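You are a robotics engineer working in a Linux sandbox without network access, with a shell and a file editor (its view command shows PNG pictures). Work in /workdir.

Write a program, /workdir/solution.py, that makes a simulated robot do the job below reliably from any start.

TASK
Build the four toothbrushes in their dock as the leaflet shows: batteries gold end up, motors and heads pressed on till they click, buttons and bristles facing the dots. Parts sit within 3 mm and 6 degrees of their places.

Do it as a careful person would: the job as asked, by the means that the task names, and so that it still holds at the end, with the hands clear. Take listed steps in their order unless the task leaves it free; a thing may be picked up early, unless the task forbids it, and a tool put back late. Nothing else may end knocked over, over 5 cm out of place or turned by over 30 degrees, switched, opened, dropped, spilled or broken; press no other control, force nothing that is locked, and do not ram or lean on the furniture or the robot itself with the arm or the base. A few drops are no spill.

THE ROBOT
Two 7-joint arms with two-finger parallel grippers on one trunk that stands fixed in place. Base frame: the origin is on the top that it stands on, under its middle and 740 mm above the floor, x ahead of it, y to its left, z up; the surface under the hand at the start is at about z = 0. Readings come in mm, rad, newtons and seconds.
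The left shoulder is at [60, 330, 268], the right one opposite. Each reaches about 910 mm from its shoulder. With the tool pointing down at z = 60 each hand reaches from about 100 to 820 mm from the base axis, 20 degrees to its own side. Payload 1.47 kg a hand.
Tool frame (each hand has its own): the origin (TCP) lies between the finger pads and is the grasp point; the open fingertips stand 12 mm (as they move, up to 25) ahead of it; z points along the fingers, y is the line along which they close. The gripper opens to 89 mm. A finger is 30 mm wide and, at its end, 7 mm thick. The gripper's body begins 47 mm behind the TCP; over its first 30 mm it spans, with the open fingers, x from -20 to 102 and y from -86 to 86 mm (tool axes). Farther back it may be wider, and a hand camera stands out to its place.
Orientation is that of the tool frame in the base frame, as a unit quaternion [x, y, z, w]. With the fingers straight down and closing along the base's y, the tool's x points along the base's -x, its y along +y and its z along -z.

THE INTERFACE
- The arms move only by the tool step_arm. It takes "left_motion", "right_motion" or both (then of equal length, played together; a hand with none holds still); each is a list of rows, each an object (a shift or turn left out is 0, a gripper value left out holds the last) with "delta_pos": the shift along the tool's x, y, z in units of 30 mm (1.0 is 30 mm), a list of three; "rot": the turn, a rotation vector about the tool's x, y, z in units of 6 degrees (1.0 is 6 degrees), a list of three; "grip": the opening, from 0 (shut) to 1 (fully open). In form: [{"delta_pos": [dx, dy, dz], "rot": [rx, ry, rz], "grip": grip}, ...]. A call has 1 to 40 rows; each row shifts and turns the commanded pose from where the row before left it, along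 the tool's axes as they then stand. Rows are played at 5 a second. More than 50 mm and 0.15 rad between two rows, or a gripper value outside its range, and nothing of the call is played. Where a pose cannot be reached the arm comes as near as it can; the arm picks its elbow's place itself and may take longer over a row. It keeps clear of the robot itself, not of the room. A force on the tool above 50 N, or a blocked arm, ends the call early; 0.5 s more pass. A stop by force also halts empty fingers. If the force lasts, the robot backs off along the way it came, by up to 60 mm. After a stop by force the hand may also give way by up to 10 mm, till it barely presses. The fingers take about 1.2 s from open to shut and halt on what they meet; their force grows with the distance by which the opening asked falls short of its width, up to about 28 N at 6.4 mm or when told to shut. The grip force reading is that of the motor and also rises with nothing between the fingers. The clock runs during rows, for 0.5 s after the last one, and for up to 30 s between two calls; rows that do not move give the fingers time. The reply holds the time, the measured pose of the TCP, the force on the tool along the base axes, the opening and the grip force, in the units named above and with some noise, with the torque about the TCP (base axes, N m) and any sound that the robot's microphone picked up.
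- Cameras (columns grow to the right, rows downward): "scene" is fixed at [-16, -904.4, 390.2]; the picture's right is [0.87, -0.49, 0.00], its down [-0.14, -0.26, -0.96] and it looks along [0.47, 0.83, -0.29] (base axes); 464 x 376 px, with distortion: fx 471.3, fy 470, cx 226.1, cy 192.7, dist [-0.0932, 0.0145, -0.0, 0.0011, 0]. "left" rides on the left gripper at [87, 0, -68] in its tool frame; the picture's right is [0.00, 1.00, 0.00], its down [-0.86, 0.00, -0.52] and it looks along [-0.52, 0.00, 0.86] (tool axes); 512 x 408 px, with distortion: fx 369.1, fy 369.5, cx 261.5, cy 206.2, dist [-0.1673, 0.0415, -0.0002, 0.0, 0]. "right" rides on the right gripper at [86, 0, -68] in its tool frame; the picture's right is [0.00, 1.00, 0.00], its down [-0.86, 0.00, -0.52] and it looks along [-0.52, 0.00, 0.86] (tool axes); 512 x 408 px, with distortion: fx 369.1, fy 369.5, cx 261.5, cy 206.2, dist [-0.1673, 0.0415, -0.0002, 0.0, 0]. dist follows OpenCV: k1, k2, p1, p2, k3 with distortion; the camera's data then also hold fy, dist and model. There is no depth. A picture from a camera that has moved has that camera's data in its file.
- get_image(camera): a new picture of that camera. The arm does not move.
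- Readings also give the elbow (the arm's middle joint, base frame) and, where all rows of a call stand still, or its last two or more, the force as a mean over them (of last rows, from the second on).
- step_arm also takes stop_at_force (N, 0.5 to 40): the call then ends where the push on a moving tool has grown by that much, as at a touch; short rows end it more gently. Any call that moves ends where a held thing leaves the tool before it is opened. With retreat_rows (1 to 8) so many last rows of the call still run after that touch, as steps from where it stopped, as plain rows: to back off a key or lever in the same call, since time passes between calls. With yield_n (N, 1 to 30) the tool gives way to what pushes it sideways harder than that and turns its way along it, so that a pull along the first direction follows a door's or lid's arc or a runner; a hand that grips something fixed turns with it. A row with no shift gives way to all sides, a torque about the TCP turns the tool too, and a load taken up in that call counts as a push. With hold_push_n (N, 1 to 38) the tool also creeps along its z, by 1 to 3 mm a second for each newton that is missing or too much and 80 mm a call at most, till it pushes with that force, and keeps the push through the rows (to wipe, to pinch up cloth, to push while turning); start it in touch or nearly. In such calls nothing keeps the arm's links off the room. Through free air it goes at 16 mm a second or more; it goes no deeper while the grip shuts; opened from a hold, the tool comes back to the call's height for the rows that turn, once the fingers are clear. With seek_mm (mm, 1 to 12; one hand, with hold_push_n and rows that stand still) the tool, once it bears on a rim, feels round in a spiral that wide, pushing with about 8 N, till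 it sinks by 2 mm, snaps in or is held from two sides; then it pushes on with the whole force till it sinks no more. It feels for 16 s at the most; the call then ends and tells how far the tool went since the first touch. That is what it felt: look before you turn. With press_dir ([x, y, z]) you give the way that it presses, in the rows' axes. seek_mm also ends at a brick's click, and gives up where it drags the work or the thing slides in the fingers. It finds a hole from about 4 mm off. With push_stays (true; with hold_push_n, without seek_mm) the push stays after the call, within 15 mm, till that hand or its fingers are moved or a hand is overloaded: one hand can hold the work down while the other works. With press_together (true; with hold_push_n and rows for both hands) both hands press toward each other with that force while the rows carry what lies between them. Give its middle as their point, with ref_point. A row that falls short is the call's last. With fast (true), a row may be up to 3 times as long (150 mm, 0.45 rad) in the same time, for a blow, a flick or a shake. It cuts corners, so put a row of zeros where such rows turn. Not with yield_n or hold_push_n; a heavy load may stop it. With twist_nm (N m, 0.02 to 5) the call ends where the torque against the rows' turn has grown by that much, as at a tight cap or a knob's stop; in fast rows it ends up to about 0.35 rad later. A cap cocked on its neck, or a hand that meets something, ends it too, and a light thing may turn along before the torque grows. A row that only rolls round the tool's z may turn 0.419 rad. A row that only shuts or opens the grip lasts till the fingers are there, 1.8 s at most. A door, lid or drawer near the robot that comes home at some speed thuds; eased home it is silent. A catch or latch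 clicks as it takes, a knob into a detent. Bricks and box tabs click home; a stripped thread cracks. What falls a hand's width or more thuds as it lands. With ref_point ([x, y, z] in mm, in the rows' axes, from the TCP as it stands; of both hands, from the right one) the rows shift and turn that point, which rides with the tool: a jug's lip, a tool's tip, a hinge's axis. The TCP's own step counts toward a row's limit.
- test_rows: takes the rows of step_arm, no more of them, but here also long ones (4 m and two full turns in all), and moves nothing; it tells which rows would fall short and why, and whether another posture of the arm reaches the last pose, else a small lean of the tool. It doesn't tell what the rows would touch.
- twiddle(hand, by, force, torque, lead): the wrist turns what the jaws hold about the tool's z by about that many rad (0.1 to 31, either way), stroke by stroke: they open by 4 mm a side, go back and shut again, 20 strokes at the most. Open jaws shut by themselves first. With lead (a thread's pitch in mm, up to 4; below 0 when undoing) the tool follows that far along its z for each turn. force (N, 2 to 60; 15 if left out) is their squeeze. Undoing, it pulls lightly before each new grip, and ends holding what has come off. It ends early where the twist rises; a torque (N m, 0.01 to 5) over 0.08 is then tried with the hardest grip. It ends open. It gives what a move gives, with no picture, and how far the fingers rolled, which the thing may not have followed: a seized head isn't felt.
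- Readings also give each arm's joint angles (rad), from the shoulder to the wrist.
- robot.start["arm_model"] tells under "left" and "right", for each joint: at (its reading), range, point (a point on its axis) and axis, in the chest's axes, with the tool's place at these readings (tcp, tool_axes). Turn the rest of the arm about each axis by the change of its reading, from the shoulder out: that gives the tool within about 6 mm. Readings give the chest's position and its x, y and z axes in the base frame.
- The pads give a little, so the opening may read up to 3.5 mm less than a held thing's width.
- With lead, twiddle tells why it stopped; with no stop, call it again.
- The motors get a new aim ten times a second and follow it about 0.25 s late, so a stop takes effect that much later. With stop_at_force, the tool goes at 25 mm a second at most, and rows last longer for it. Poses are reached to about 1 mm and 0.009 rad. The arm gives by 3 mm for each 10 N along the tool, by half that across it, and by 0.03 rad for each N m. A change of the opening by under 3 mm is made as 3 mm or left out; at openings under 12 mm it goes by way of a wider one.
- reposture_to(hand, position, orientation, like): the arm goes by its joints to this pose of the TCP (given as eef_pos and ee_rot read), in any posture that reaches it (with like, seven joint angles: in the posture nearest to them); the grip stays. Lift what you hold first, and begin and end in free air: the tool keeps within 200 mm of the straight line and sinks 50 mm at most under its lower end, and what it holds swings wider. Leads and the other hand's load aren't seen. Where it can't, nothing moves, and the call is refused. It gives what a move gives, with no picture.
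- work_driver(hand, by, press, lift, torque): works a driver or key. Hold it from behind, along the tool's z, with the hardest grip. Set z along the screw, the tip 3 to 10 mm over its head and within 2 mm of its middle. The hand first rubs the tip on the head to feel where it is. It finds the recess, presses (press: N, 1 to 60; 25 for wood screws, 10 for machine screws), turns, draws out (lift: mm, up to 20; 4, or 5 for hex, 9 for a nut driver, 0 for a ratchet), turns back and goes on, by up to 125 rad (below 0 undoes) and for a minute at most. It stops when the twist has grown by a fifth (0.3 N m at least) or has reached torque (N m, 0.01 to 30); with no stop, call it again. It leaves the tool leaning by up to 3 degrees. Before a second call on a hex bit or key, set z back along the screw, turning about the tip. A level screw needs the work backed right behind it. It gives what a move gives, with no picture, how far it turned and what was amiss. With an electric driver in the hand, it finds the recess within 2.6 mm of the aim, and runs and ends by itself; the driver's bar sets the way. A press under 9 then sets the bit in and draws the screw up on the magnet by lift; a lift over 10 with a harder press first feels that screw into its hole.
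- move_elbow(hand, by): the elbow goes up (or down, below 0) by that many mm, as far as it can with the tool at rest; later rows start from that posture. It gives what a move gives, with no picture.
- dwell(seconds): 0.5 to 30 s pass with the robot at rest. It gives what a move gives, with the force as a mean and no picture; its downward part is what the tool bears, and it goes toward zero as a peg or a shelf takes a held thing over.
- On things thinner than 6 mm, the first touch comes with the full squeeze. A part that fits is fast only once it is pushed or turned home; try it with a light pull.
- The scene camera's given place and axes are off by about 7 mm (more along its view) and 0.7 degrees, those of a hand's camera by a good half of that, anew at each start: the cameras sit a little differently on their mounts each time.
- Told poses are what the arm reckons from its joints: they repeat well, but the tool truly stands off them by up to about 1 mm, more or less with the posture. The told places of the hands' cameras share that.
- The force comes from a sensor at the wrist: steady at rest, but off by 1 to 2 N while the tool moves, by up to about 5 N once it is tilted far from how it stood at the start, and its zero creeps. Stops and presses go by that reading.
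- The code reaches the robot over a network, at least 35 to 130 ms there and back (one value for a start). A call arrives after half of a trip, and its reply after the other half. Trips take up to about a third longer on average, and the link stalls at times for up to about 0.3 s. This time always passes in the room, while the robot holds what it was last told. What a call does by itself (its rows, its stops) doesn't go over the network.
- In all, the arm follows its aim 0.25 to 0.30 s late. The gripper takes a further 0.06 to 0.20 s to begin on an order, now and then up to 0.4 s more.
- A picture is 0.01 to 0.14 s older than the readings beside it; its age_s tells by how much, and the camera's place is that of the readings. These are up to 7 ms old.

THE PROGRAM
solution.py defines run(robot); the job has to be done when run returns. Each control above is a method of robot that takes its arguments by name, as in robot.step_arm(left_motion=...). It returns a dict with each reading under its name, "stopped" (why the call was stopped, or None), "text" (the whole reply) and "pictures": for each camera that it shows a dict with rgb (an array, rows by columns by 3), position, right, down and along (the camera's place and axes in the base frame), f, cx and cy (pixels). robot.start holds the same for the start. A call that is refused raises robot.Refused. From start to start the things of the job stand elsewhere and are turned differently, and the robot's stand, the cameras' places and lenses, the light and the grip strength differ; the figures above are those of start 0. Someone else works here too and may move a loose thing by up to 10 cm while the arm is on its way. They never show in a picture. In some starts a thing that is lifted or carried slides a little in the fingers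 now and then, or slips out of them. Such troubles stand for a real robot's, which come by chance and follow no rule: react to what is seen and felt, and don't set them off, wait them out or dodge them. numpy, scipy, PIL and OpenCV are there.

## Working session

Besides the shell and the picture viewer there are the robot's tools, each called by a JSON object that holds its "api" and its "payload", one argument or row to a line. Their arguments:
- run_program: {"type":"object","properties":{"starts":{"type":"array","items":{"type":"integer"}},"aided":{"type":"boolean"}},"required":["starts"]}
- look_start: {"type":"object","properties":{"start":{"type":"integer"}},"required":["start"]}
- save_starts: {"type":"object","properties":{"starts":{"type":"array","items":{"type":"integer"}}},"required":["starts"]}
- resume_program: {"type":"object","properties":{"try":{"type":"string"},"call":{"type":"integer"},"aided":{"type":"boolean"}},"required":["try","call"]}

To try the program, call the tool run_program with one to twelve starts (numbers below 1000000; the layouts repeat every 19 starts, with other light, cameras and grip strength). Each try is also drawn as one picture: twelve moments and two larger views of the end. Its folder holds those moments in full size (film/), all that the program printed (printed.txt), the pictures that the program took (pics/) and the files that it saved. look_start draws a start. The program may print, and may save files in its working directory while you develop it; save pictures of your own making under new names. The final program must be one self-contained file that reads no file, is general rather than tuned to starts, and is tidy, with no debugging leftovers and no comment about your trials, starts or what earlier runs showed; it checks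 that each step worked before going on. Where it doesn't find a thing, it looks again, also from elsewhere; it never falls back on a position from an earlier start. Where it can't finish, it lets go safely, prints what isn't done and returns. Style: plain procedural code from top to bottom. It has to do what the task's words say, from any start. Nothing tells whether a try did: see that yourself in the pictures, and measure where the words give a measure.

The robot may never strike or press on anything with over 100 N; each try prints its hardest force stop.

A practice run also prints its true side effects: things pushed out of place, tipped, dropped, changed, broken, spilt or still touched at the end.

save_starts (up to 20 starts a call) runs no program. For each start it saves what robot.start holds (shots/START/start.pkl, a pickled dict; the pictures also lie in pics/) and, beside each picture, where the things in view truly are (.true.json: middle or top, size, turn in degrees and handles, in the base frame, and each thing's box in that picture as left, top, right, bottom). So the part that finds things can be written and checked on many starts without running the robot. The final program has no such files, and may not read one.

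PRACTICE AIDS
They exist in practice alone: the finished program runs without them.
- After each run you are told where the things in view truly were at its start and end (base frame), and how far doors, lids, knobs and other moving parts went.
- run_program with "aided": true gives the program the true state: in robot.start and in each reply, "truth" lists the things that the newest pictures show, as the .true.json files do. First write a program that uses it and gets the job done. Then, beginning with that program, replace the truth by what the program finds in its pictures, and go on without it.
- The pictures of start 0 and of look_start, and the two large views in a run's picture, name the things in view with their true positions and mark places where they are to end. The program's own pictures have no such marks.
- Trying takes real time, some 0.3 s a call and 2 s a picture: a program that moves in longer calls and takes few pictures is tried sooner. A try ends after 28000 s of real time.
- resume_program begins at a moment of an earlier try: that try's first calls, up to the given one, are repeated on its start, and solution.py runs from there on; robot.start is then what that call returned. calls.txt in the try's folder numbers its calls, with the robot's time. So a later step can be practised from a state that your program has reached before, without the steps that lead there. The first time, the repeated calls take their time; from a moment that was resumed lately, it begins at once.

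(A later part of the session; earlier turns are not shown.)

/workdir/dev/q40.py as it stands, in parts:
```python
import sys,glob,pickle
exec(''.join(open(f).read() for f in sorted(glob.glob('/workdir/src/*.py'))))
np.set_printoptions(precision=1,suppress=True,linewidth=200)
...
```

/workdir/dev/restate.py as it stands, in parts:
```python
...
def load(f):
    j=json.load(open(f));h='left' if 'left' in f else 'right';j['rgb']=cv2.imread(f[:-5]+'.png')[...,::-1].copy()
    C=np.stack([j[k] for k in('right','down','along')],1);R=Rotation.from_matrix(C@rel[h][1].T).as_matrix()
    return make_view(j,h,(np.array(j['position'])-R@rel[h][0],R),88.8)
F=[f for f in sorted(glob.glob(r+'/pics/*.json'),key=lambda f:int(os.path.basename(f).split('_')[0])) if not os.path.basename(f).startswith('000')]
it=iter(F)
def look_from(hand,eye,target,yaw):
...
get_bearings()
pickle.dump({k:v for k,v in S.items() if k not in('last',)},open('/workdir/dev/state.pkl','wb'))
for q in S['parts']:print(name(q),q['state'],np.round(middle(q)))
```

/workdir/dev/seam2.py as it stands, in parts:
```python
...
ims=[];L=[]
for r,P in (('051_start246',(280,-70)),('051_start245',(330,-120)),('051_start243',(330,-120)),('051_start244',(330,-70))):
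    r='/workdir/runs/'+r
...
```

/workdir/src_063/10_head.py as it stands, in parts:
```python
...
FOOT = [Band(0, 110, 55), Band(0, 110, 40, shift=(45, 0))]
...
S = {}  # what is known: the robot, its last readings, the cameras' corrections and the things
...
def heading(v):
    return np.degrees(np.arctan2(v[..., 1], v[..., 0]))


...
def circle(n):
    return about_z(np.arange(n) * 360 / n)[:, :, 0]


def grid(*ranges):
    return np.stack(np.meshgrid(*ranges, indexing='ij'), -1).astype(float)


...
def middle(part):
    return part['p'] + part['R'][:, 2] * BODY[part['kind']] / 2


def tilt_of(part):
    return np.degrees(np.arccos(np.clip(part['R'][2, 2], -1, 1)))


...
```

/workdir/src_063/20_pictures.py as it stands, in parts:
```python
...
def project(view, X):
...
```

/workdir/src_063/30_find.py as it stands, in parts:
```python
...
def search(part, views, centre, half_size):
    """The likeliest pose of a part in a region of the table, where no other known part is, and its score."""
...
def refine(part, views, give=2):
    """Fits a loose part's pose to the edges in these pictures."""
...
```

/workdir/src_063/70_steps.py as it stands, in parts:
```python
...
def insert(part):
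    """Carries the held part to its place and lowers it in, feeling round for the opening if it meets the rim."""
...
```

View /workdir/v/a.png

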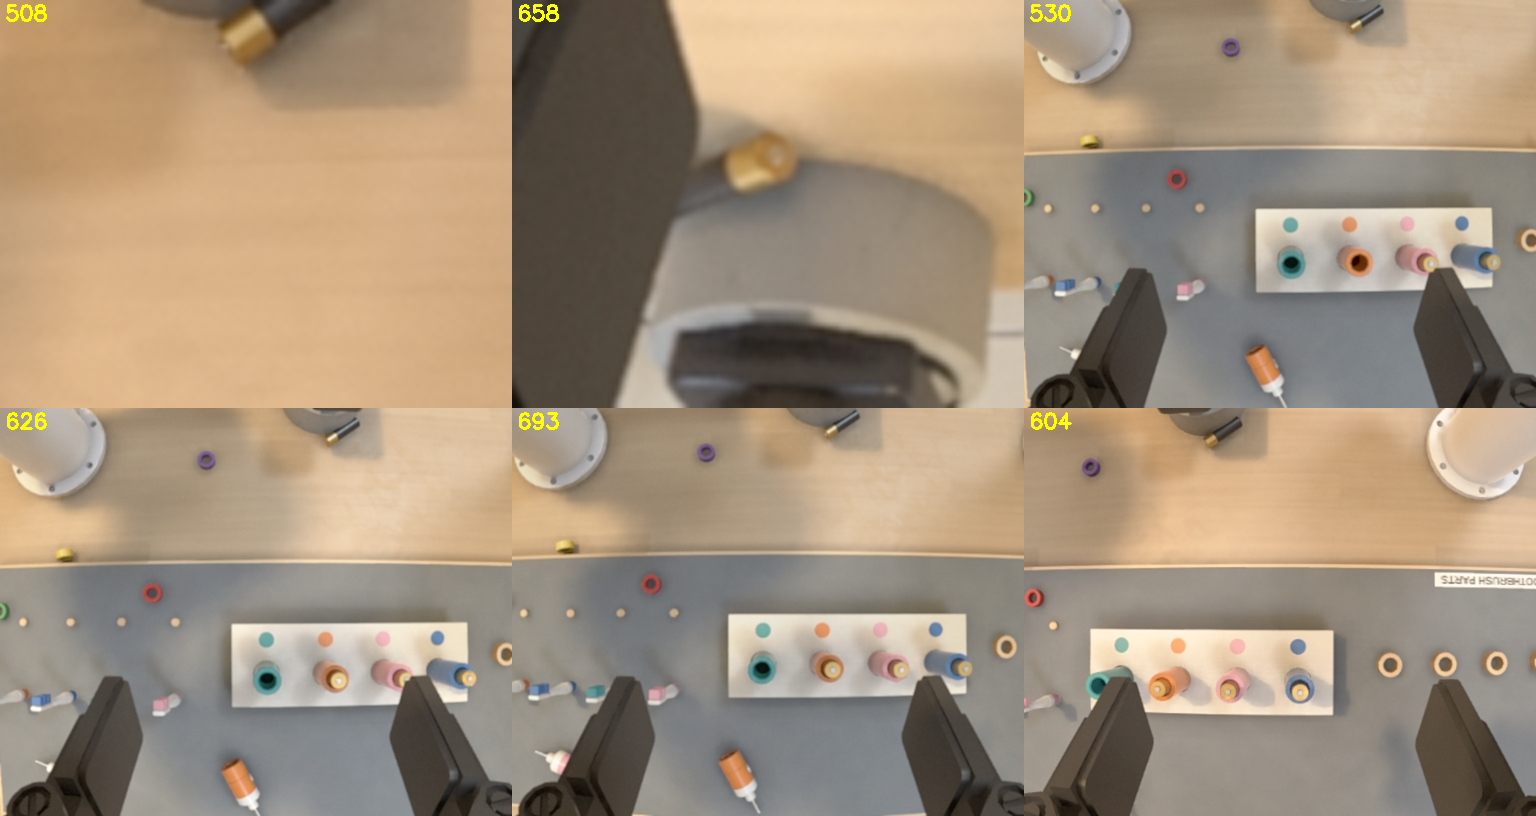

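```bash
cd /workdir && cat src/20_pictures.py; sed -n 130,330p src/30_find.py
```

```text
# ---------------------------------------------------------------- pictures

def fingertip(opening):
    """How far the fingertips stand ahead of the TCP."""
    return 55 * np.sqrt(1 - ((opening - 17.9) / 110) ** 2) - 30


def colours(view):
    return cv2.GaussianBlur(view['rgb'].astype(np.float32) / 255, (0, 0), 0.6)


def make_view(picture, hand, tool, opening):
    view = {'hand': hand, 'tool': tool, 'opening': opening, 'paints': {}, 'dist': np.array(picture['dist'], float),
            'lens': (picture['f'], picture['fy'], picture['cx'], picture['cy']),
            'told_p': np.array(picture['position'], float),
            'told_R': Rotation.from_matrix(np.stack([picture[k] for k in ('right', 'down', 'along')], 1)).as_matrix(),
            'rgb': picture['rgb']}
    view['lab'] = cv2.cvtColor(colours(view), cv2.COLOR_RGB2Lab)
    return mount(view, S['mount'][hand])


def mount(view, correction):
    """Puts the camera where it truly sits: a shift (mm) and a turn (0.01 rad) in its own axes."""
    view['p'] = view['told_p'] + view['told_R'] @ correction[:3]
    view['R'] = view['told_R'] @ Rotation.from_rotvec(correction[3:] / 100).as_matrix()
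    return view


def project(view, X):
    P = (X - view['p']) @ view['R']
    depth = np.maximum(P[..., 2], 1e-3)
    x, y = np.clip(P[..., 0] / depth, -1.5, 1.5), np.clip(P[..., 1] / depth, -1.5, 1.5)
    k1, k2, p1, p2 = view['dist'][:4]
    fx, fy, cx, cy = view['lens']
    r2 = x * x + y * y
    gain = 1 + r2 * (k1 + k2 * r2)
    return np.stack([fx * (x * gain + 2 * p1 * x * y + p2 * (r2 + 2 * x * x)) + cx,
                     fy * (y * gain + p1 * (r2 + 2 * y * y) + 2 * p2 * x * y) + cy], -1)


def on_level(view, pixels, z):
    """Where the rays through these pixels meet a level plane."""
    fx, fy, cx, cy = view['lens']
    lens = np.array([[fx, 0, cx], [0, fy, cy], [0, 0, 1]])
    xy = cv2.undistortPointsIter(pixels[:, None], lens, view['dist'], None, None, (cv2.TERM_CRITERIA_COUNT, 20, 0))
    rays = np.c_[xy[:, 0], np.ones(len(xy))] @ view['R'].T
    return view['p'] + rays * ((z - view['p'][2]) / rays[:, 2:])


def sample(image, pixels):
    """The image at these pixels, zero outside it."""
    flat = pixels.reshape(-1, pixels.shape[-2], 2).astype(np.float32)
    return cv2.remap(image, flat, None, cv2.INTER_LINEAR).reshape(pixels.shape[:-1] + image.shape[2:])


def unlike(view, paint):
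    """How far each pixel's colour is from that paint: 0 within its ranges, about 100 for quite another colour."""
    if paint not in view['paints']:
        hue, saturation, value = cv2.split(cv2.cvtColor(colours(view) / S['white'][view['hand']], cv2.COLOR_RGB2HSV))
        hues, saturations, values = PAINTS[paint]
        angle = np.radians(np.maximum(np.abs(wrap(hue - sum(hues) / 2)) - (hues[1] - hues[0]) / 2, 0))
        along, across = saturation * np.cos(angle), saturation * np.sin(angle)
        square = (along - np.clip(along, *saturations)) ** 2 + (1.5 * across) ** 2 + (value - np.clip(value, *values)) ** 2
        view['paints'][paint] = cv2.convertScaleAbs(200 * np.sqrt(square))
    return view['paints'][paint]


def paint_map(view, paint):
    """How much each pixel looks like that paint, from 0 to 1."""
    return np.clip(1 - unlike(view, paint).astype(np.float32) / {'black': 120, 'wood': 24}.get(paint, 40), 0, 1)


def blank(image, view, X, rim):
    """Blanks the convex outline of these points, and a rim of so many pixels."""
    if ((X - view['p']) @ view['R'][:, 2]).min() > 5:
        hull = cv2.convexHull(project(view, X).round().astype(np.int32))
        cv2.fillConvexPoly(image, hull, 0)
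        if rim:
            cv2.polylines(image, [hull], True, 0, 2 * rim)


def band_points(part, band):
    ends = np.array([[[*band.shift, band.low]], [[*band.shift, band.high]]])
    return (ends + band.radius * circle(16)).reshape(-1, 3) @ part['R'].T + part['p']


def open_to_view(view, known=(), fingers=True):
    """1 where a picture shows neither the fingers nor one of the known parts, else 0."""
    image = np.ones(view['rgb'].shape[:2], np.float32)
    p, R = view['tool']
    half, tip = view['opening'] / 2, fingertip(view['opening'])
    for side in (-1, 1) if fingers else ():
        for box in (((-15, 15), (half, half + 7), (tip, tip - 42)), ((-9, 9), (half, half + 13), (tip - 10, tip - 42)),
                    ((-15, 15), (half, half + 20), (tip - 38, -50))):
            blank(image, view, (grid(*box).reshape(-1, 3) * [1, side, 1]) @ R.T + p, 4)
    for part in known:
        for band in SHAPES[part['kind']]:
            blank(image, view, band_points(part, band), 1)
    return image


def from_above(views, images, masks, X):
    """Mean of the views' images at a grid of points; places that few views show count for less."""
    total, count = 0, 0.5
    for view, image, mask in zip(views, images, masks):
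        pixels = project(view, X)
        total, count = total + sample(image * mask, pixels), count + sample(mask, pixels)
    return total / count


def find_edges(view, X, across, reach):
    """The strongest edge near each point, sought along 'across': its pixel, the search direction, its strength."""
    pixels = project(view, X)
    normal = unit(project(view, X + 0.1 * across) - pixels)
    steps = np.arange(-reach - 1.5, reach + 1.51, 0.5)
    line = pixels[:, None] + steps[:, None] * normal[:, None]
    profile = sum(sample(view['lab'], line + k * (normal[:, None, ::-1] * [1, -1])) for k in (-1, 0, 1)) / 3
    slope = np.linalg.norm(profile[:, 4:] - profile[:, :-4], axis=2)
    before, here, after, steps = slope[:, :-2], slope[:, 1:-1], slope[:, 2:], steps[3:-3]
    peak = (here >= before) & (here >= after)
    best = (np.arange(len(X)), np.argmax(peak * here * np.exp(-0.7 * (steps / reach) ** 2), 1))
    bend = np.maximum(2 * here[best] - before[best] - after[best], 1e-6)
    offset = steps[best[1]] + 0.25 * np.clip((after[best] - before[best]) / bend, -1, 1)
    height, width = view['lab'].shape[:2]
    inside = ((line > 1) & (line < [width - 2, height - 2])).all((1, 2))
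    return pixels + offset[:, None] * normal, normal, here[best] * peak.any(1) * inside


# ---------------------------------------------------------------- the dock and the cameras

def match_dock(view, centre, span, yaws, heights, mm):
    """Best match of the dock's top in one picture: its score and the dock's pose."""
    template = np.zeros((104, 270), np.float32)
    template[10:94, 10:260] = 1
    for hole in HOLES:
        cv2.circle(template, (int(hole[1]) + 135, 60), 13, 0, -1)
        cv2.circle(template, (int(hole[1]) + 135, 26), 8, 0.6, -1)
    template = cv2.resize(template, None, fx=1 / mm, fy=1 / mm, interpolation=cv2.INTER_AREA)
    plan = grid(np.arange(-60 - span, 44 + span, mm), np.arange(-135 - span, 135 + span, mm), [0])[:, :, 0]
    plan[..., :2] += (mm - 1) / 2
    light = np.ascontiguousarray(view['lab'][..., 0])
    best = (-1, None)
    for R, dz in itertools.product(about_z(yaws), heights):
        pixels = project(view, plan @ R.T + centre + dz * UP).astype(np.float32)
        flat = cv2.remap(light, pixels, None, cv2.INTER_LINEAR, borderMode=cv2.BORDER_REPLICATE)
        _, score, _, (column, row) = cv2.minMaxLoc(cv2.matchTemplate(flat, template, cv2.TM_CCOEFF_NORMED))
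        if score > best[0]:
            best = (score, (centre + R @ [row * mm - span, column * mm - span, dz], R))
    return best


def dock_marks(view, dock, mask):
    """The holes and dots that a picture shows whole: their places on the dock and their pixels."""
    ring = circle(32)
    design = np.c_[ring[:, :2], np.ones(len(ring))]
    marks, pixels = [], []
    for mark, nominal in [(hole, 13.3) for hole in HOLES] + [(dot, 8.0) for dot in DOTS]:
        centre, radius = dock[0] + dock[1] @ mark, nominal
        for reach in (6, 3, 2):
            edge, _, strength = find_edges(view, centre + radius * ring, ring, reach)
            radial = ((on_level(view, edge, centre[2]) - centre) * ring).sum(1) - radius
            usable = weight = (strength > 4) * (sample(mask, edge) > 0.9) * 1.0
            for scale in (2, 1, 0.5, 0.3):
                x = np.linalg.lstsq(design * weight[:, None], radial * weight, rcond=None)[0]
                weight = usable / np.sqrt(1 + ((radial - design @ x) / scale) ** 4)
            centre, radius = centre + [x[0], x[1], 0], radius + x[2]
        if (weight > 0.7).mean() > 0.8 and abs(radius - nominal) < 1.5:
            marks.append(mark)
            pixels.append(project(view, centre))
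    return np.array(marks), np.array(pixels)


def calibrate(hand, views):
    """Finds how this hand's camera sits on its mount, and the dock's pose, from pictures of the dock; tells if it could."""
    centre, R = S['dock']
    seen = []
    for view in views:
        score, dock = match_dock(view, centre, 36, heading(R[:, 0]) + np.arange(-3, 4, 3), range(-16, 17, 4), 1)
        marks, pixels = dock_marks(view, dock, open_to_view(view))
        if score > 0.6 and len(marks) >= 3:
            seen.append((view, marks, pixels))
    if len(seen) < 4:
        return False

    def misfit(x):
        errors = [project(mount(view, x[:6]), marks @ about_z(x[9]).T + x[6:9]) - pixels for view, marks, pixels in seen]
        return np.concatenate([e.ravel() for e in errors] + [0.01 * x[:6]])

    x = least_squares(misfit, np.r_[np.zeros(6), centre, heading(R[:, 0])], loss='soft_l1', f_scale=0.5).x
    S['mount'][hand] = x[:6]
    S['dock'] = (np.array([x[6], x[7], DOCK_TOP]), about_z(x[9]))
    for view in views:
        mount(view, x[:6])
    return True


def balance(hand, views):
    """Takes the camera's exposure and colour cast from the grey mat."""
    mat = grid(np.linspace(-140, 140, 20), np.linspace(-400, 400, 40), [0]).reshape(-1, 3)
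    mat = mat @ S['board'][1].T + S['board'][0]
    mat = mat[ground(mat) == BOARD_TOP]
    greys = [sample(colours(view), project(view, mat))[sample(open_to_view(view), project(view, mat)) > 0.99]
             for view in views]
    S['white'][hand] = (np.median(np.concatenate(greys), 0) / [0.51, 0.525, 0.55]).astype(np.float32)


def read_dots(views):
    """The colour of the dot beside each hole."""
    dots = (DOTS[:, None] + 4 * circle(8)) @ S['dock'][1].T + S['dock'][0]
    masks = [open_to_view(view) for view in views]
    votes = [from_above(views, [paint_map(view, colour) for view in views], masks, dots).mean(1) for colour in COLOURS]
    return [COLOURS[i] for i in linear_sum_assignment(-np.array(votes).T)[1]]


                for spot, levels in zip(peaks - offset, grounds_near(peaks - offset)):
                    starts += [[*spot[:2], yaw, tilt, roll, level] for level in set(levels)]
    if not starts:
        return {'score': 0}

    def score(x, soft):
        p, R = resting(kind, x)
        centres = p + R[:, :, 2] * BODY[kind] / 2
        possible = may_hold_part(centres[:, None])[:, 0] & (grounds_near(centres) == x[:, 5:]).any(1)
        for decoy in S['decoys']:
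            possible &= np.linalg.norm(centres - decoy, axis=1) > 20
        at_step = np.ptp(ground(centres[:, None] + 0.5 * max(BODY[kind], 24) * circle(8)), axis=1) > 0
        doubt = np.where(x[:, 3] % 90 == 0, 0, np.where(at_step, 0.05, 0.25))
        doubt += (kind == 'head') * 0.2 * (np.abs(x[:, 3]) > 25)
        return likeness(kind, colour, p, R, views, masks, soft) * (1 - doubt) * possible

    x = np.array(starts)
    scores = score(x, 4)
    way = np.where(x[:, 3] % 90 == 0, x[:, 3], 45)
    x = np.concatenate([x[way == w][np.argsort(-scores[way == w])[:6]] for w in np.unique(way)])
    for soft, step, keep in ((3.5, 1, 6), (2, 0.5, 3), (2, 0.2, 1)):
        spread = step * np.array([[5, 5, 12 * (kind == 'head' or tilt % 180 != 0), 10 * (tilt % 90 != 0), 0, 0]
                                  for tilt in x[:, 3]])
        x, scores = climb(lambda rows: score(rows, soft), x, spread, 5)
        x = x[np.argsort(-scores)[:keep]]
        slides = np.c_[about_z(x[:, 2])[:, :2, 0], np.zeros((len(x), 4))] * BODY[kind] * step
        variants = x[:, None] + slides[:, None] * np.repeat(np.linspace(-0.4, 0.4, 17), 2)[:, None]
        variants[:, ::2, 5] = np.where(x[:, 5:] == 0, BOARD_TOP, 0)
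        variants = np.concatenate([variants + [0, 0, 0, 0, roll, 0] for roll in rolls], 1)
        scores = score(variants.reshape(-1, 6), soft).reshape(len(x), -1)
        x, scores = variants[np.arange(len(x)), scores.argmax(1)], scores.max(1)
    p, R = resting(kind, x)
    return {'p': p[0], 'R': R[0], 'score': scores[0]}


def fit_edges(bands, p, R, views, masks, axes, give, reaches=(6, 3, 2)):
    """Moves a pose till the bands' outlines lie on the pictures' edges.

    'give' tells how far it may be off: mm along the columns of 'axes' and degrees about them, at the bands' middle.
    Gives the pose and the share of the outline that found its edge."""
    pivot = p + R[:, 2] * (bands[0].low + bands[-1].high) / 2
    give = np.array(give, float) * np.repeat([1, np.pi / 180], 3)
    x, agreed = np.zeros(6), 0

    def moved(x):
        spin = Rotation.from_rotvec(axes @ (x * give)[3:]).as_matrix()
        return pivot + spin @ (p - pivot) + axes @ (x * give)[:3], spin @ R

    for reach in reaches:
        p_now, R_now = moved(x)
        edges = []
        for view, mask in zip(views, masks):
            lines = [outline(band, p_now[None], R_now[None], view['p'], 16) for band in bands]
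            points, normal, length = (np.concatenate([line[i][0] for line in lines]) for i in range(3))
            pixels, across, strength = find_edges(view, points, normal, reach)
            shown = np.sqrt(np.minimum(length / 30, 2)) * (sample(mask, project(view, points)) > 0.9)
            edges.append((view, (points - p_now) @ R_now, pixels, across, shown, np.clip(strength / 8 - 0.3, 0, 1)))
        shown, clear = (np.concatenate([edge[i] for edge in edges]) for i in (4, 5))

        def errors(x):
            p_try, R_try = moved(x)
            return np.concatenate([((project(view, local @ R_try.T + p_try) - pixels) * across).sum(1)
                                   for view, local, pixels, across, _, _ in edges])

        for scale in reach * np.array([1, 0.5, 0.3, 0.25]):
            error = errors(x)
            slope = np.stack([errors(x + 0.01 * step) - error for step in np.eye(6)], 1) / 0.01
            weight = shown * clear / (1 + (error / scale) ** 2) / 1.5
            x += np.linalg.lstsq(np.r_[slope * weight[:, None], np.eye(6)], -np.r_[error * weight, x], rcond=None)[0]
        agreed = (shown ** 2 * clear * (np.abs(errors(x)) < 1)).sum() / max((shown ** 2).sum(), 1e-6)
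    return *moved(x), agreed


def find_leaflet(views):
    """The middle of the leaflet's foot and the way it leans, from where it hides the wooden table."""
    masks = [open_to_view(view) for view in views]
    woods = [paint_map(view, 'wood') for view in views]
    half = LEAFLET_WIDTH / 2
    foot = grid([0], np.linspace(-half + 8, half - 8, 30), [0]).reshape(-1, 3)
    sides = np.array([[LEAFLET_LEAN * z, side * half, z] for side in (-1, 1) for z in range(4, 60, 6)])
    outward = np.r_[np.tile([-1, 0, 0], (len(foot), 1)), np.sign(sides) * [0, 1, 0]]

    def score(x, soft):
        frames = about_z(x[:, 2]).transpose(0, 2, 1)
        outer, inner = ((np.r_[foot, sides] + k * soft * outward) @ frames + x[:, None] * [1, 1, 0] for k in (1, -1))
        return (from_above(views, woods, masks, outer) - from_above(views, woods, masks, inner)).mean(1)

    centre, R = S['board']
    x = grid(np.arange(165, 260, 6), np.arange(-120, 121, 12), np.arange(-12, 13, 3)).reshape(-1, 3)
    x = np.c_[((x * [1, 1, 0]) @ R.T + centre)[:, :2], x[:, 2] + heading(R[:, 0])]
    x = x[np.argsort(-score(x, 8))[:6]]
    x, scores = climb(lambda rows: score(rows, 3), x, np.tile([4, 10, 1.5], (len(x), 1)), 10, 40)
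    best = x[scores.argmax()]
    return best * [1, 1, 0], about_z(best[2])


def find_cloths(views):
    """Outlines of the patches of a part's colour that are too large for a part."""
    X = plan_grid(S['board'][0], (420, 660), 15, 3)
    masks = [open_to_view(view) for view in views]
    cloths = []
    for colour in COLOURS:
        patch = (from_above(views, [paint_map(view, colour) for view in views], masks, X) > 0.35).astype(np.uint8)
        patch = cv2.morphologyEx(patch, cv2.MORPH_CLOSE, np.ones((2, 2)))
        patch = cv2.morphologyEx(patch, cv2.MORPH_OPEN, cv2.getStructuringElement(cv2.MORPH_ELLIPSE, (19, 19)))
        for contour in cv2.findContours(patch, cv2.RETR_EXTERNAL, cv2.CHAIN_APPROX_SIMPLE)[0]:
            cloths.append(X[contour[:, 0, 1], contour[:, 0, 0], :2])
    return cloths


def find_parts(views, parts):
    """Finds these parts anywhere on the table, the clearest first, so that no two share a place."""
    for part in parts:
        part['state'] = 'lost'
    region = (S['board'][0], (400, 620))
    guesses = [search(part, views, *region) for part in parts]
    while max(guess['score'] for guess in guesses) > FAINT:
        best = int(np.argmax([guess['score'] for guess in guesses]))
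        parts[best].update(guesses[best], state='loose')
        guesses[best] = {'score': 0}
        for i, guess in enumerate(guesses):
            if guess['score'] and np.linalg.norm(middle({**parts[i], **guess}) - middle(parts[best])) < 60:
                guesses[i] = search(parts[i], views, *region)


def refine(part, views, give=2):
    """Fits a loose part's pose to the edges in these pictures."""
    masks = [open_to_view(view, in_front(part)) for view in views]
    if abs(part['R'][2, 2]) > 0.9999:
        gives = (give, give, 0.2, 0, 0, 2 * give ** 2 * (part['kind'] == 'head'))
    else:
        gives = (give, give, 0.7 * give, *[(4 if part['kind'] == 'ring' else 1.5) * give] * 3)
    part['p'], part['R'], _ = fit_edges(SHAPES[part['kind']], part['p'], part['R'], views, masks, np.eye(3), gives)


def shows(part, views):
    """How well these pictures show the part in its pose."""
    masks = [open_to_view(view, others(part)) for view in views]
    return likeness(part['kind'], part['colour'], part['p'][None], part['R'][None], views, masks)[0]


def turn_over(part):
    part['p'], part['R'] = part['p'] + part['R'][:, 2] * BODY[part['kind']], part['R'] @ np.diag([1, -1, -1])


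def bore_shows(handle, views):
    """How clearly a bore shows in the handle's upper end: above 0 if it does, 0 if that end is hidden."""
    ends = handle['p'] + np.arange(76.5, 80, 0.5)[:, None, None] * handle['R'][:, 2]
    across = circle(16) @ handle['R'].T
    total, count = 0, 0.02
    for view in views:
        facing = unit(view['p'] - ends[0, 0]) @ handle['R'][:, 2]
        inner, outer = (project(view, ends + radius * across) for radius in (6, 9))
        if facing > 0.25 and sample(open_to_view(view, in_front(handle)), outer).min() > 0.9:
            steps = np.log((sample(view['lab'][..., 0], outer) + 3) / (sample(view['lab'][..., 0], inner) + 3))
            total, count = total + facing ** 2 * (np.median(np.abs(steps), 1).min() - 0.07), count + facing ** 2
    return total / count


def on_edges(bands, p, R, view, mask):
    """How much of the bands' outline lies on edges of the picture that run the same way, for many poses."""
    dy, dx = np.gradient(cv2.GaussianBlur(view['lab'], (0, 0), 1.3), axis=(0, 1))
    slopes = np.stack([(dx * dx).sum(2), 2 * (dx * dy).sum(2), (dy * dy).sum(2)], 2)
    slopes /= cv2.GaussianBlur(slopes[..., 0] + slopes[..., 2], (0, 0), 3.3)[..., None] + 0.6
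    lines = [outline(band, p, R, view['p'], 7) for band in bands]
    points, normal, length = (np.concatenate(column, 1) for column in zip(*lines))
    pixels = project(view, points)
    across = unit(project(view, points + 0.1 * normal) - pixels)
    strength = np.sqrt(np.maximum((sample(slopes, pixels) * across[..., [0, 0, 1]] * across[..., [0, 1, 1]]).sum(2), 0))
    weight = np.minimum(length, 25) * sample(mask, pixels)
    return (weight * strength).sum(1) / (weight.sum(1) + 20)


def painted(part, p, R, view, lowest=0):
    """How much of the part's side shows its own colour toward the camera, from this far up; for many poses."""
    band = SHAPES[part['kind']][part['kind'] == 'battery']
    axis = R[:, None, :, 2]
    X = p[:, None] + axis * np.linspace(max(band.low, lowest), band.high, 14)[1:-1, None]
    facing = unit(np.cross(axis, np.cross(view['p'] - X, axis)))
    pixels = project(view, np.concatenate([X + band.radius * unit(facing + k * np.cross(axis, facing)) for k in (-0.5, 0, 0.5)], 1))
    return sample(paint_map(view, part['colour']), pixels).mean(1)


def fit_held(part, view):
    """Finds how the held part sits in the fingers, where it may have slid down and tipped since it was last seen."""
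    (tool_p, tool_R), grasp = view['tool'], part['grasp']
    bands, mask = SHAPES[part['kind']] + BORES.get(part['kind'], []), open_to_view(view, fingers=False)

    def slid(x):
        tip = about_y(x[:, 3])
        return pads + tip @ (foot - pads) + x[:, :3], tip @ turned

    def score(x):
        feet, frames = slid(x)
        p, R = tool_p + feet @ tool_R.T, tool_R @ frames
        size = np.linalg.norm(x * [1, 0, 1, 0.6], axis=1)
        along_sight = (unit(x[:, :3] * [1, 0, 1]) @ unit(EYE - pads)) ** 8 * np.where(x[:, 3] * sag < 10, 1, 0.3)
        doubt = 0.006 * size + (0.08 + 0.3 * along_sight) * (size > 1.4) + np.where(x[:, 3] * sag > 0, 0.1, 0.2) * (x[:, 3] != 0)
        return (on_edges(bands, p, R, view, mask) + 0.5 * likeness(part['kind'], part['colour'], p, R, [view], [mask], 1)
                + 0.4 * painted(part, p, R, view) - doubt)
```

{"api": "save_starts", "payload": {
  "starts": [263]
}}

```text
shots/263: start.pkl, pics/000_scene.true.json, pics/000_right.true.json, pics/000_left.true.json
```

```bash
cd /workdir && sed -n 1,130p src/30_find.py; cat dev/h1.py
```

```text
# ---------------------------------------------------------------- finding things

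def cylinder_outline(band, foot, R, eye, share):
    axis = R[:, None, :, 2]
    along = ((eye - foot) * axis).sum(2, keepdims=True)
    near = eye - foot - along * axis + 1e-6
    graze = np.arccos(np.minimum(band.radius / np.linalg.norm(near, axis=2, keepdims=True), 0.95))
    near = unit(near)
    beside = np.cross(axis, near)
    for side in (-1, 1):
        radial = np.cos(graze) * near + side * np.sin(graze) * beside
        yield foot + band.radius * radial + (band.low + share * (band.high - band.low)) * axis, axis * (band.high - band.low), radial
    for side, height, shows in zip((-1, 1), (band.low, band.high), band.ends):
        facing = side * (along - height) > 0
        angle = np.where(facing & shows, np.pi + (2 * share - 1) * (np.pi - graze), (2 * share - 1) * graze)
        radial = np.cos(angle) * near + np.sin(angle) * beside
        yield (foot + band.radius * radial + height * axis, np.cross(axis, radial) * np.pi * band.radius,
               np.where(facing & (not shows), -radial, radial) + side * axis)


def box_outline(band, foot, R, eye, share):
    axes, half = R.transpose(2, 0, 1)[:, :, None], (*band.box, (band.high - band.low) / 2)
    centre = foot + axes[2] * (band.low + band.high) / 2
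    for i, j, k in ((0, 1, 2), (1, 2, 0), (2, 0, 1)):
        for one, two in itertools.product((-axes[j], axes[j]), (-axes[k], axes[k])):
            edge = centre + half[j] * one + half[k] * two
            on_outline = ((eye - edge) * one).sum(2, keepdims=True) * ((eye - edge) * two).sum(2, keepdims=True) < 0
            yield edge + (1.6 * share[::2] - 0.7) * half[i] * axes[i], 3 * half[i] * axes[i] * on_outline, one + two


def outline(band, p, R, eye, count=6):
    """Points round a band as seen from the eye, for many poses: places, outward directions, lengths in view."""
    foot, share = (p + R[:, :, :2] @ band.shift)[:, None], (np.arange(count)[:, None] + 0.5) / count
    pieces = [np.broadcast_arrays(*piece) for piece in (box_outline if band.box else cylinder_outline)(band, foot, R, eye, share)]
    points, tangents, outward = (np.concatenate(column, 1) for column in zip(*pieces))
    normal = np.cross(tangents, unit(points - eye))
    sign = np.sign((normal * outward).sum(2, keepdims=True))
    return points, unit(normal) * sign, np.linalg.norm(normal, axis=2)


def likeness(kind, colour, p, R, views, masks, soft=2.0):
    """How well the part's paints lie inside its outline and not outside, for many poses; 1 is perfect."""
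    total, count = np.zeros(len(p)), np.full(len(p), 0.5)
    for view, mask in zip(views, masks):
        rows = np.flatnonzero(sample(view['lab'], project(view, p + R[:, :, 2] * BODY[kind] / 2)[:, None]).any((1, 2)))
        gain, seen, whole = 0, 0, 0
        for band in SHAPES[kind] if len(rows) else ():
            if band.paint:
                image = unlike(view, colour if band.paint == 'own' else band.paint)
                points, normal, length = outline(band, p[rows], R[rows], view['p'], 5)
                inner = project(view, points - normal * min(soft, 0.35 * band.radius, 2 if kind == 'ring' else soft))
                outer = project(view, points + normal * soft)
                facing = np.sign(band.shift[0]) * (unit(view['p'] - p[rows]) * R[rows, :, 0]).sum(1, keepdims=True)
                length = length * np.clip(1.2 + 2 * facing, 0, 1)  # a head's bristles and back hide each other
                length = length * (0.4 if band.paint == 'white' else 1)
                weight = length * sample(mask, inner)
                inside, outside = sample(image, inner) / 200, 0.4 + (sample(image, outer) / 200 - 0.4) * sample(mask, outer)
                gain += (weight * (outside - inside) / (outside + 2 * inside + 0.08)).sum(1)
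                seen, whole = seen + weight.sum(1), whole + length.sum(1)
        if len(rows):
            total[rows] += gain / whole
            count[rows] += seen / whole
    return total / count


def resting(kind, x):
    """Poses of a part at rest, from rows of: x and y of its middle, heading, tilt, roll and the ground's height."""
    R = about_z(x[:, 2]) @ about_y(x[:, 3]) @ about_z(x[:, 4])
    centre = x[:, :3] * [1, 1, 0]
    rise = np.abs(R[:, 2, 2])
    centre[:, 2] = x[:, 5] + rise * BODY[kind] / 2 + np.sqrt(1 - rise ** 2) * SHAPES[kind][0].radius
    propped = (kind == 'head') * (x[:, 3] == 90) * 3.8 * R[:, 2, 0]  # a head lies on its bristles or its back
    return centre - R[:, :, 2] * BODY[kind] / 2, about_z(x[:, 2]) @ about_y(x[:, 3] + propped) @ about_z(x[:, 4])


def plan_grid(centre, half_size, z, mm):
    return grid(np.arange(-half_size[0], half_size[0], mm) + centre[0],
                np.arange(-half_size[1], half_size[1], mm) + centre[1], [z])[:, :, 0]


def may_hold_part(X):
    """False for points inside the robot, the leaflet or the towel."""
    ok = np.ones(X.shape[:-1], bool)
    for band in FLANGES + FOOT:
        ok &= np.linalg.norm(X[..., :2] - band.shift, axis=-1) > band.radius
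    local = (X - S['leaflet'][0]) @ S['leaflet'][1]
    ok &= (local[..., 0] < LEAFLET_LEAN * local[..., 2]) | (np.abs(local[..., 1]) > LEAFLET_WIDTH / 2)
    for outline_xy in S['cloths']:
        cover = np.zeros((400, 800), np.float32)
        cv2.fillPoly(cover, [(outline_xy[:, ::-1] / 2.5 + [400, 50]).astype(np.int32)], 1)
        ok &= sample(cover, X[..., 1::-1] / 2.5 + [400, 50]) < 0.5
    return ok


def search(part, views, centre, half_size):
    """The likeliest pose of a part in a region of the table, where no other known part is, and its score."""
    kind, colour = part['kind'], part['colour']
    masks = [open_to_view(view, others(part)) for view in views]
    for view, mask in zip(views, masks):
        for dot in DOTS:
            blank(mask, view, (dot + 9 * circle(12)) @ S['dock'][1].T + S['dock'][0], 1)
    band = SHAPES[kind][-1 if kind == 'head' else 0]
    height, rolls = (band.low + band.high) / 2, (0, 90, 180, 270) if kind == 'head' else [0]
    plan = plan_grid(centre, half_size, 0, 3)
    plan[..., 2] = ground(plan)

    def grounds_near(X):
        return ground(X[:, None] + (3 if kind == 'ring' else 8) * circle(4))

    def layer(band, z):
        images = [paint_map(view, colour if band.paint == 'own' else band.paint) for view in views]
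        paint = from_above(views, images, masks, plan + z * UP)
        return cv2.GaussianBlur(paint, (0, 0), band.radius / 5) - cv2.GaussianBlur(paint, (0, 0), band.radius / 1.5)

    standing = layer(band, height) + (layer(SHAPES[kind][1], 44) if kind == 'battery' else 0)
    ways = [(band, standing, [0], 20), (band, layer(band, band.radius), [90], 14),
            (band, layer(band, 0.7 * (height + band.radius)), [30, 55], 5)]
    if kind in ('battery', 'motor'):
        ways.append((band, layer(band, BODY[kind] - height), [180], 8))
    if kind == 'head':
        ways += [(SHAPES[kind][0], ways[1][1], [55, 90], 8), (band, standing, [15], 2)]
    starts = []
    for band, paint, tilts, count in ways:
        peaks = np.argwhere((paint == cv2.dilate(paint, np.ones((5, 5)))) & (paint > 0.03) & may_hold_part(plan))
        peaks = plan[tuple(peaks[np.argsort(-paint[tuple(peaks.T)])[:count]].T)]
        for tilt in tilts:
            yaws = range(0, 360, 20) if 0 < tilt < 180 or kind == 'head' else [0]
            for yaw, roll in itertools.product(yaws, rolls if tilt else [0]):
                offset = about_z(yaw) @ about_y(tilt) @ about_z(roll) @ [*band.shift, (band.low + band.high - BODY[kind]) / 2]
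                for spot, levels in zip(peaks - offset, grounds_near(peaks - offset)):
import glob,sys,pickle,time
for f in sorted(glob.glob('/workdir/src/[1-8]*.py')):exec(compile(open(f).read(),f,'exec'))
np.set_printoptions(precision=2,suppress=True,linewidth=170)
sys.path.insert(0,'/workdir/dev')
from mont import mont
TR=pickle.load(open('/workdir/dev/truth.pkl','rb'))
def dockof(s):
    hd=[t for t in TR[s%19] if t['name']=='pink brush head'][0]['centre'];return np.array([hd[0]-30,hd[1]+190,48.])
def load(f):
    d=pickle.load(open(f,'rb'));l=d['last'];h=d['hand']
    v=make_view(d['pic'],h,(np.array(l[h+'_eef_pos']),Rotation.from_quat(l[h+'_ee_rot']).as_matrix()),l[h+'_opening']);v['f']=f;v['truth']=d.get('truth')
    return v
def bgr(v): return v['rgb'][:,:,::-1].copy()
def draw(im,v,part,col=(0,255,0),k=1):
    for b in SHAPES[part['kind']]:
        pts=outline(b,part['p'][None],part['R'][None],v['p'],12)[0][0]
        for u in project(v,pts):cv2.circle(im,(int((u[0]+.5)*k),int((u[1]+.5)*k)),0 if k==1 else 1,col,-1)
def setup(s):
    FIX=pickle.load(open('/workdir/dev/fix.pkl','rb'))
    S.update(mount=FIX[s],white={},dock=(dockof(s),np.eye(3)),board=(dockof(s)+[32,0,-36],np.eye(3)),cloths=[],decoys=[],held=None,parts=[])
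    V=[load(f) for f in sorted(glob.glob(f'/workdir/runs/00[78]_start{s}/*_[ds]*.pkl'))]
    for h in('left','right'):balance(h,[v for v in V if v['hand']==h])
    return V
```

```bash
cd /workdir && export OMP_NUM_THREADS=1 OPENBLAS_NUM_THREADS=1 && mv dev/mont.py dev/mp.py && cat > dev/mont.py <<'E'
import cv2,numpy as np
def mont(ims,cols=3,path='/workdir/v/a.png'):
    ims=list(ims)
    while len(ims)%cols:ims.append(ims[0]*0)
    cv2.imwrite(path,np.vstack([np.hstack(ims[i:i+cols]) for i in range(0,len(ims),cols)]))
E
rm -rf dev/__pycache__; python3 dev/restate.py runs/063_start263 263 | tail -22
cat > dev/t_foot.py <<'E'
import sys,glob,json,os,pickle
src=open('/workdir/dev/restate.py').read().split('it=iter(F)')[0]
sys.argv=['','runs/063_start263','263'];exec(src)
S.update(pickle.load(open('/workdir/dev/state.pkl','rb')))
sys.path.insert(0,'dev');from mont import mont
np.set_printoptions(precision=1,suppress=True)
V={n:load(glob.glob(f'runs/063_start263/pics/{n}_*.json')[0]) for n in (508,530,604,626,693,658,750,808)}
may_hold_part=lambda X:np.ones(X.shape[:-1],bool)
b=[q for q in S['parts'] if q['kind']=='battery'][3]
f=search(b,list(V.values()),np.array([50.,20,0]),(60,60));b.update(f);refine(b,list(V.values()));print(f['score'],middle(b),heading(b['R'][:,2]),tilt_of(b),b['p'])
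# top view of the foot
X=grid(np.arange(-60,160,0.5),np.arange(-130,130,0.5),[0])[:,:,0]
ims=[]
for n in (530,604,626,693,750,808):
    v=V[n];im=cv2.remap(v['rgb'][...,::-1],project(v,X).astype(np.float32),None,cv2.INTER_LINEAR)
    for r in (40,55):cv2.circle(im,(260,120),2*r,(0,255,0),1)
    cv2.circle(im,(260,210),80,(0,255,255),1)
    cv2.putText(im,str(n)+str(v['p'].round()),(5,430),0,0.6,(0,255,255),1);ims.append(im)
mont(ims)
E
python3 dev/t_foot.py
```

```text
122_right.json right [ 311. -425.  412.] [ 312. -426.  420.]
125_right.json right [ 362. -418.  412.] [ 359. -418.  420.]
blue handle loose [327. 178.  51.]
gold battery loose [225. 241.  36.]
blue motor loose [ 533. -249.   12.]
yellow ring loose [ 197. -308.   11.]
blue head loose [ 363. -294.   50.]
pink handle loose [495. 104.  51.]
gold battery loose [182. 203.  24.]
pink motor loose [ 457. -289.   24.]
green ring loose [ 266. -387.   16.]
pink head loose [ 363. -170.   50.]
orange handle loose [508. 410.  52.]
gold battery loose [317. 397.  36.]
orange motor loose [ 455. -100.   24.]
purple ring loose [  86. -140.    4.]
orange head loose [ 363. -356.   50.]
teal handle loose [382. 366.  51.]
gold battery loose [274. 219.  36.]
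teal motor loose [ 521. -309.   24.]
red ring loose [ 246. -196.   16.]
teal head loose [ 363. -232.   50.]
0.4237956885046359 [49.4 21.3  6.7] -52.81972968621621 89.82794082871817 [34.7 40.6  6.6]
```

View /workdir/v/a.png

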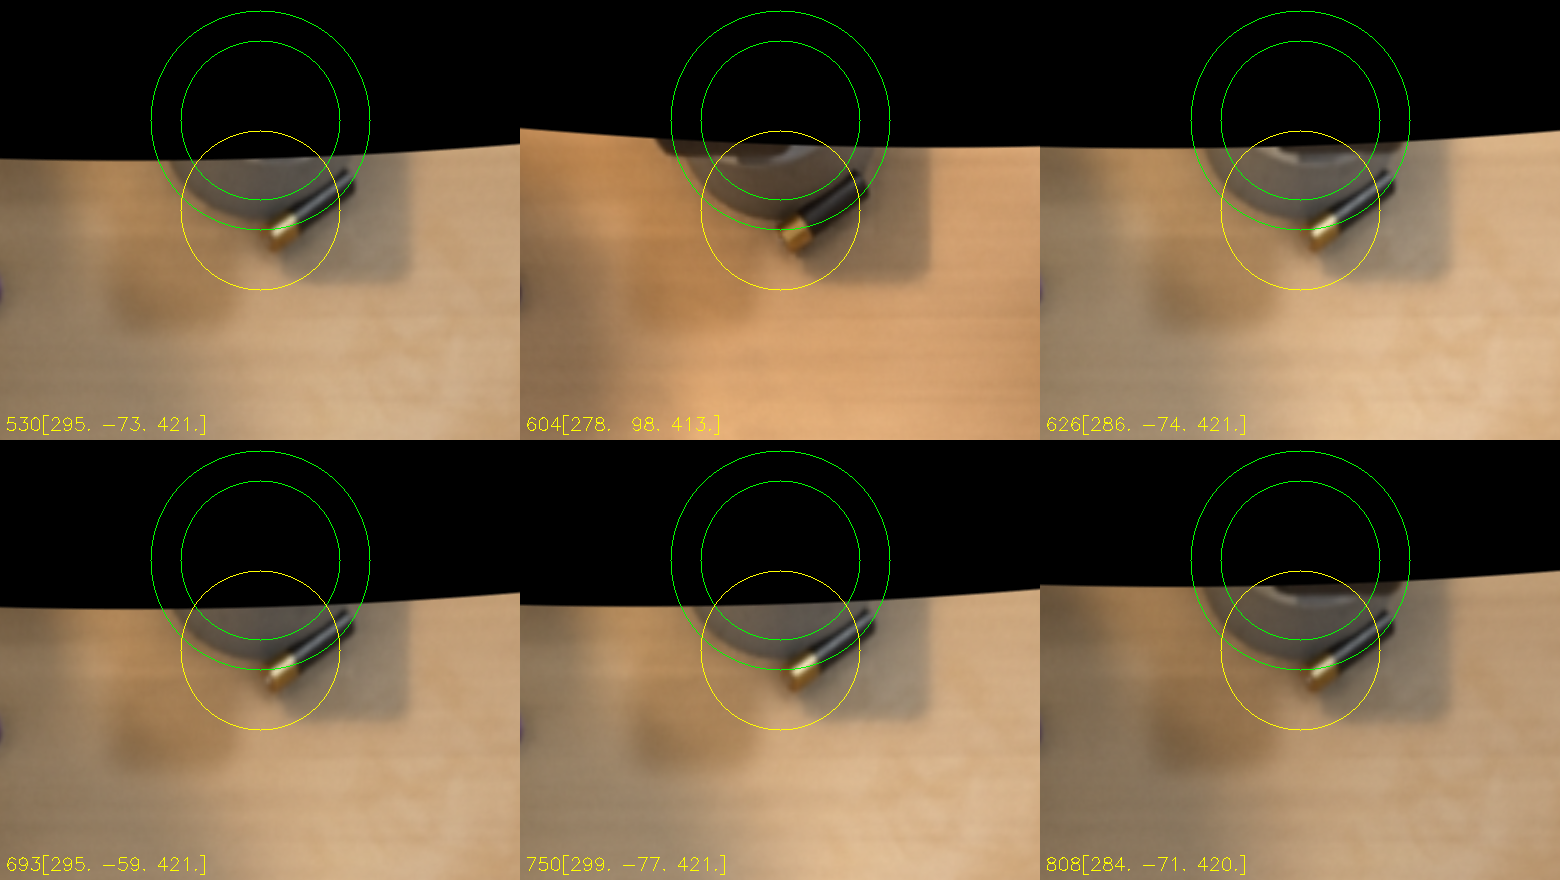

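```bash
cd /workdir && export OMP_NUM_THREADS=1 OPENBLAS_NUM_THREADS=1 && cat > dev/t_foot2.py <<'E'
import sys,glob,json,os,pickle
exec(''.join(open(f).read() for f in sorted(glob.glob('/workdir/src/*.py'))))
sys.path.insert(0,'dev');from mont import mont
def view(f):
    j=json.load(open(f));return {'p':np.array(j['position']),'R':np.stack([j[k] for k in('right','down','along')],1),'dist':np.array(j['dist'],float),'lens':(j['f'],j['fy'],j['cx'],j['cy'])}
ims=[]
for r in ['063_start263','063_start265','063_start231','063_start232','063_start233','063_start234','051_start241','051_start242','051_start243','051_start244','051_start245','062_start35']:
    best=[]
    for f in glob.glob(f'runs/{r}/pics/*.json'):
        if 'true' in f or 'scene' in f:continue
        v=view(f);X=np.array([[0,0,0.],[0,0,120],[60,0,0],[0,60,40],[0,-60,40]]);u=project(v,X)
        if (((X-v['p'])@v['R'][:,2])>50).all() and (u>5).all() and (u<[507,403]).all():
            best.append((np.linalg.norm(v['p'])+2*max(u[:,1].max()-270,0),f))
    if not best:continue
    f=min(best)[1];v=view(f);im=cv2.imread(f[:-5]+'.png');im=(255*(im/255.)**0.7).astype(np.uint8)
    for b,col in zip(FOOT,((0,255,0),(0,255,255))):
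        for z in (0,110):
            for u in project(v,b.radius*circle(40)+[*b.shift,z]):cv2.circle(im,(int(u[0]),int(u[1])),1,col,-1)
    cv2.putText(im,r+str(v['p'].round()),(5,20),0,0.6,(0,255,255),1);ims.append(im)
mont(ims)
E
python3 dev/t_foot2.py
```

```text
(no output)
```

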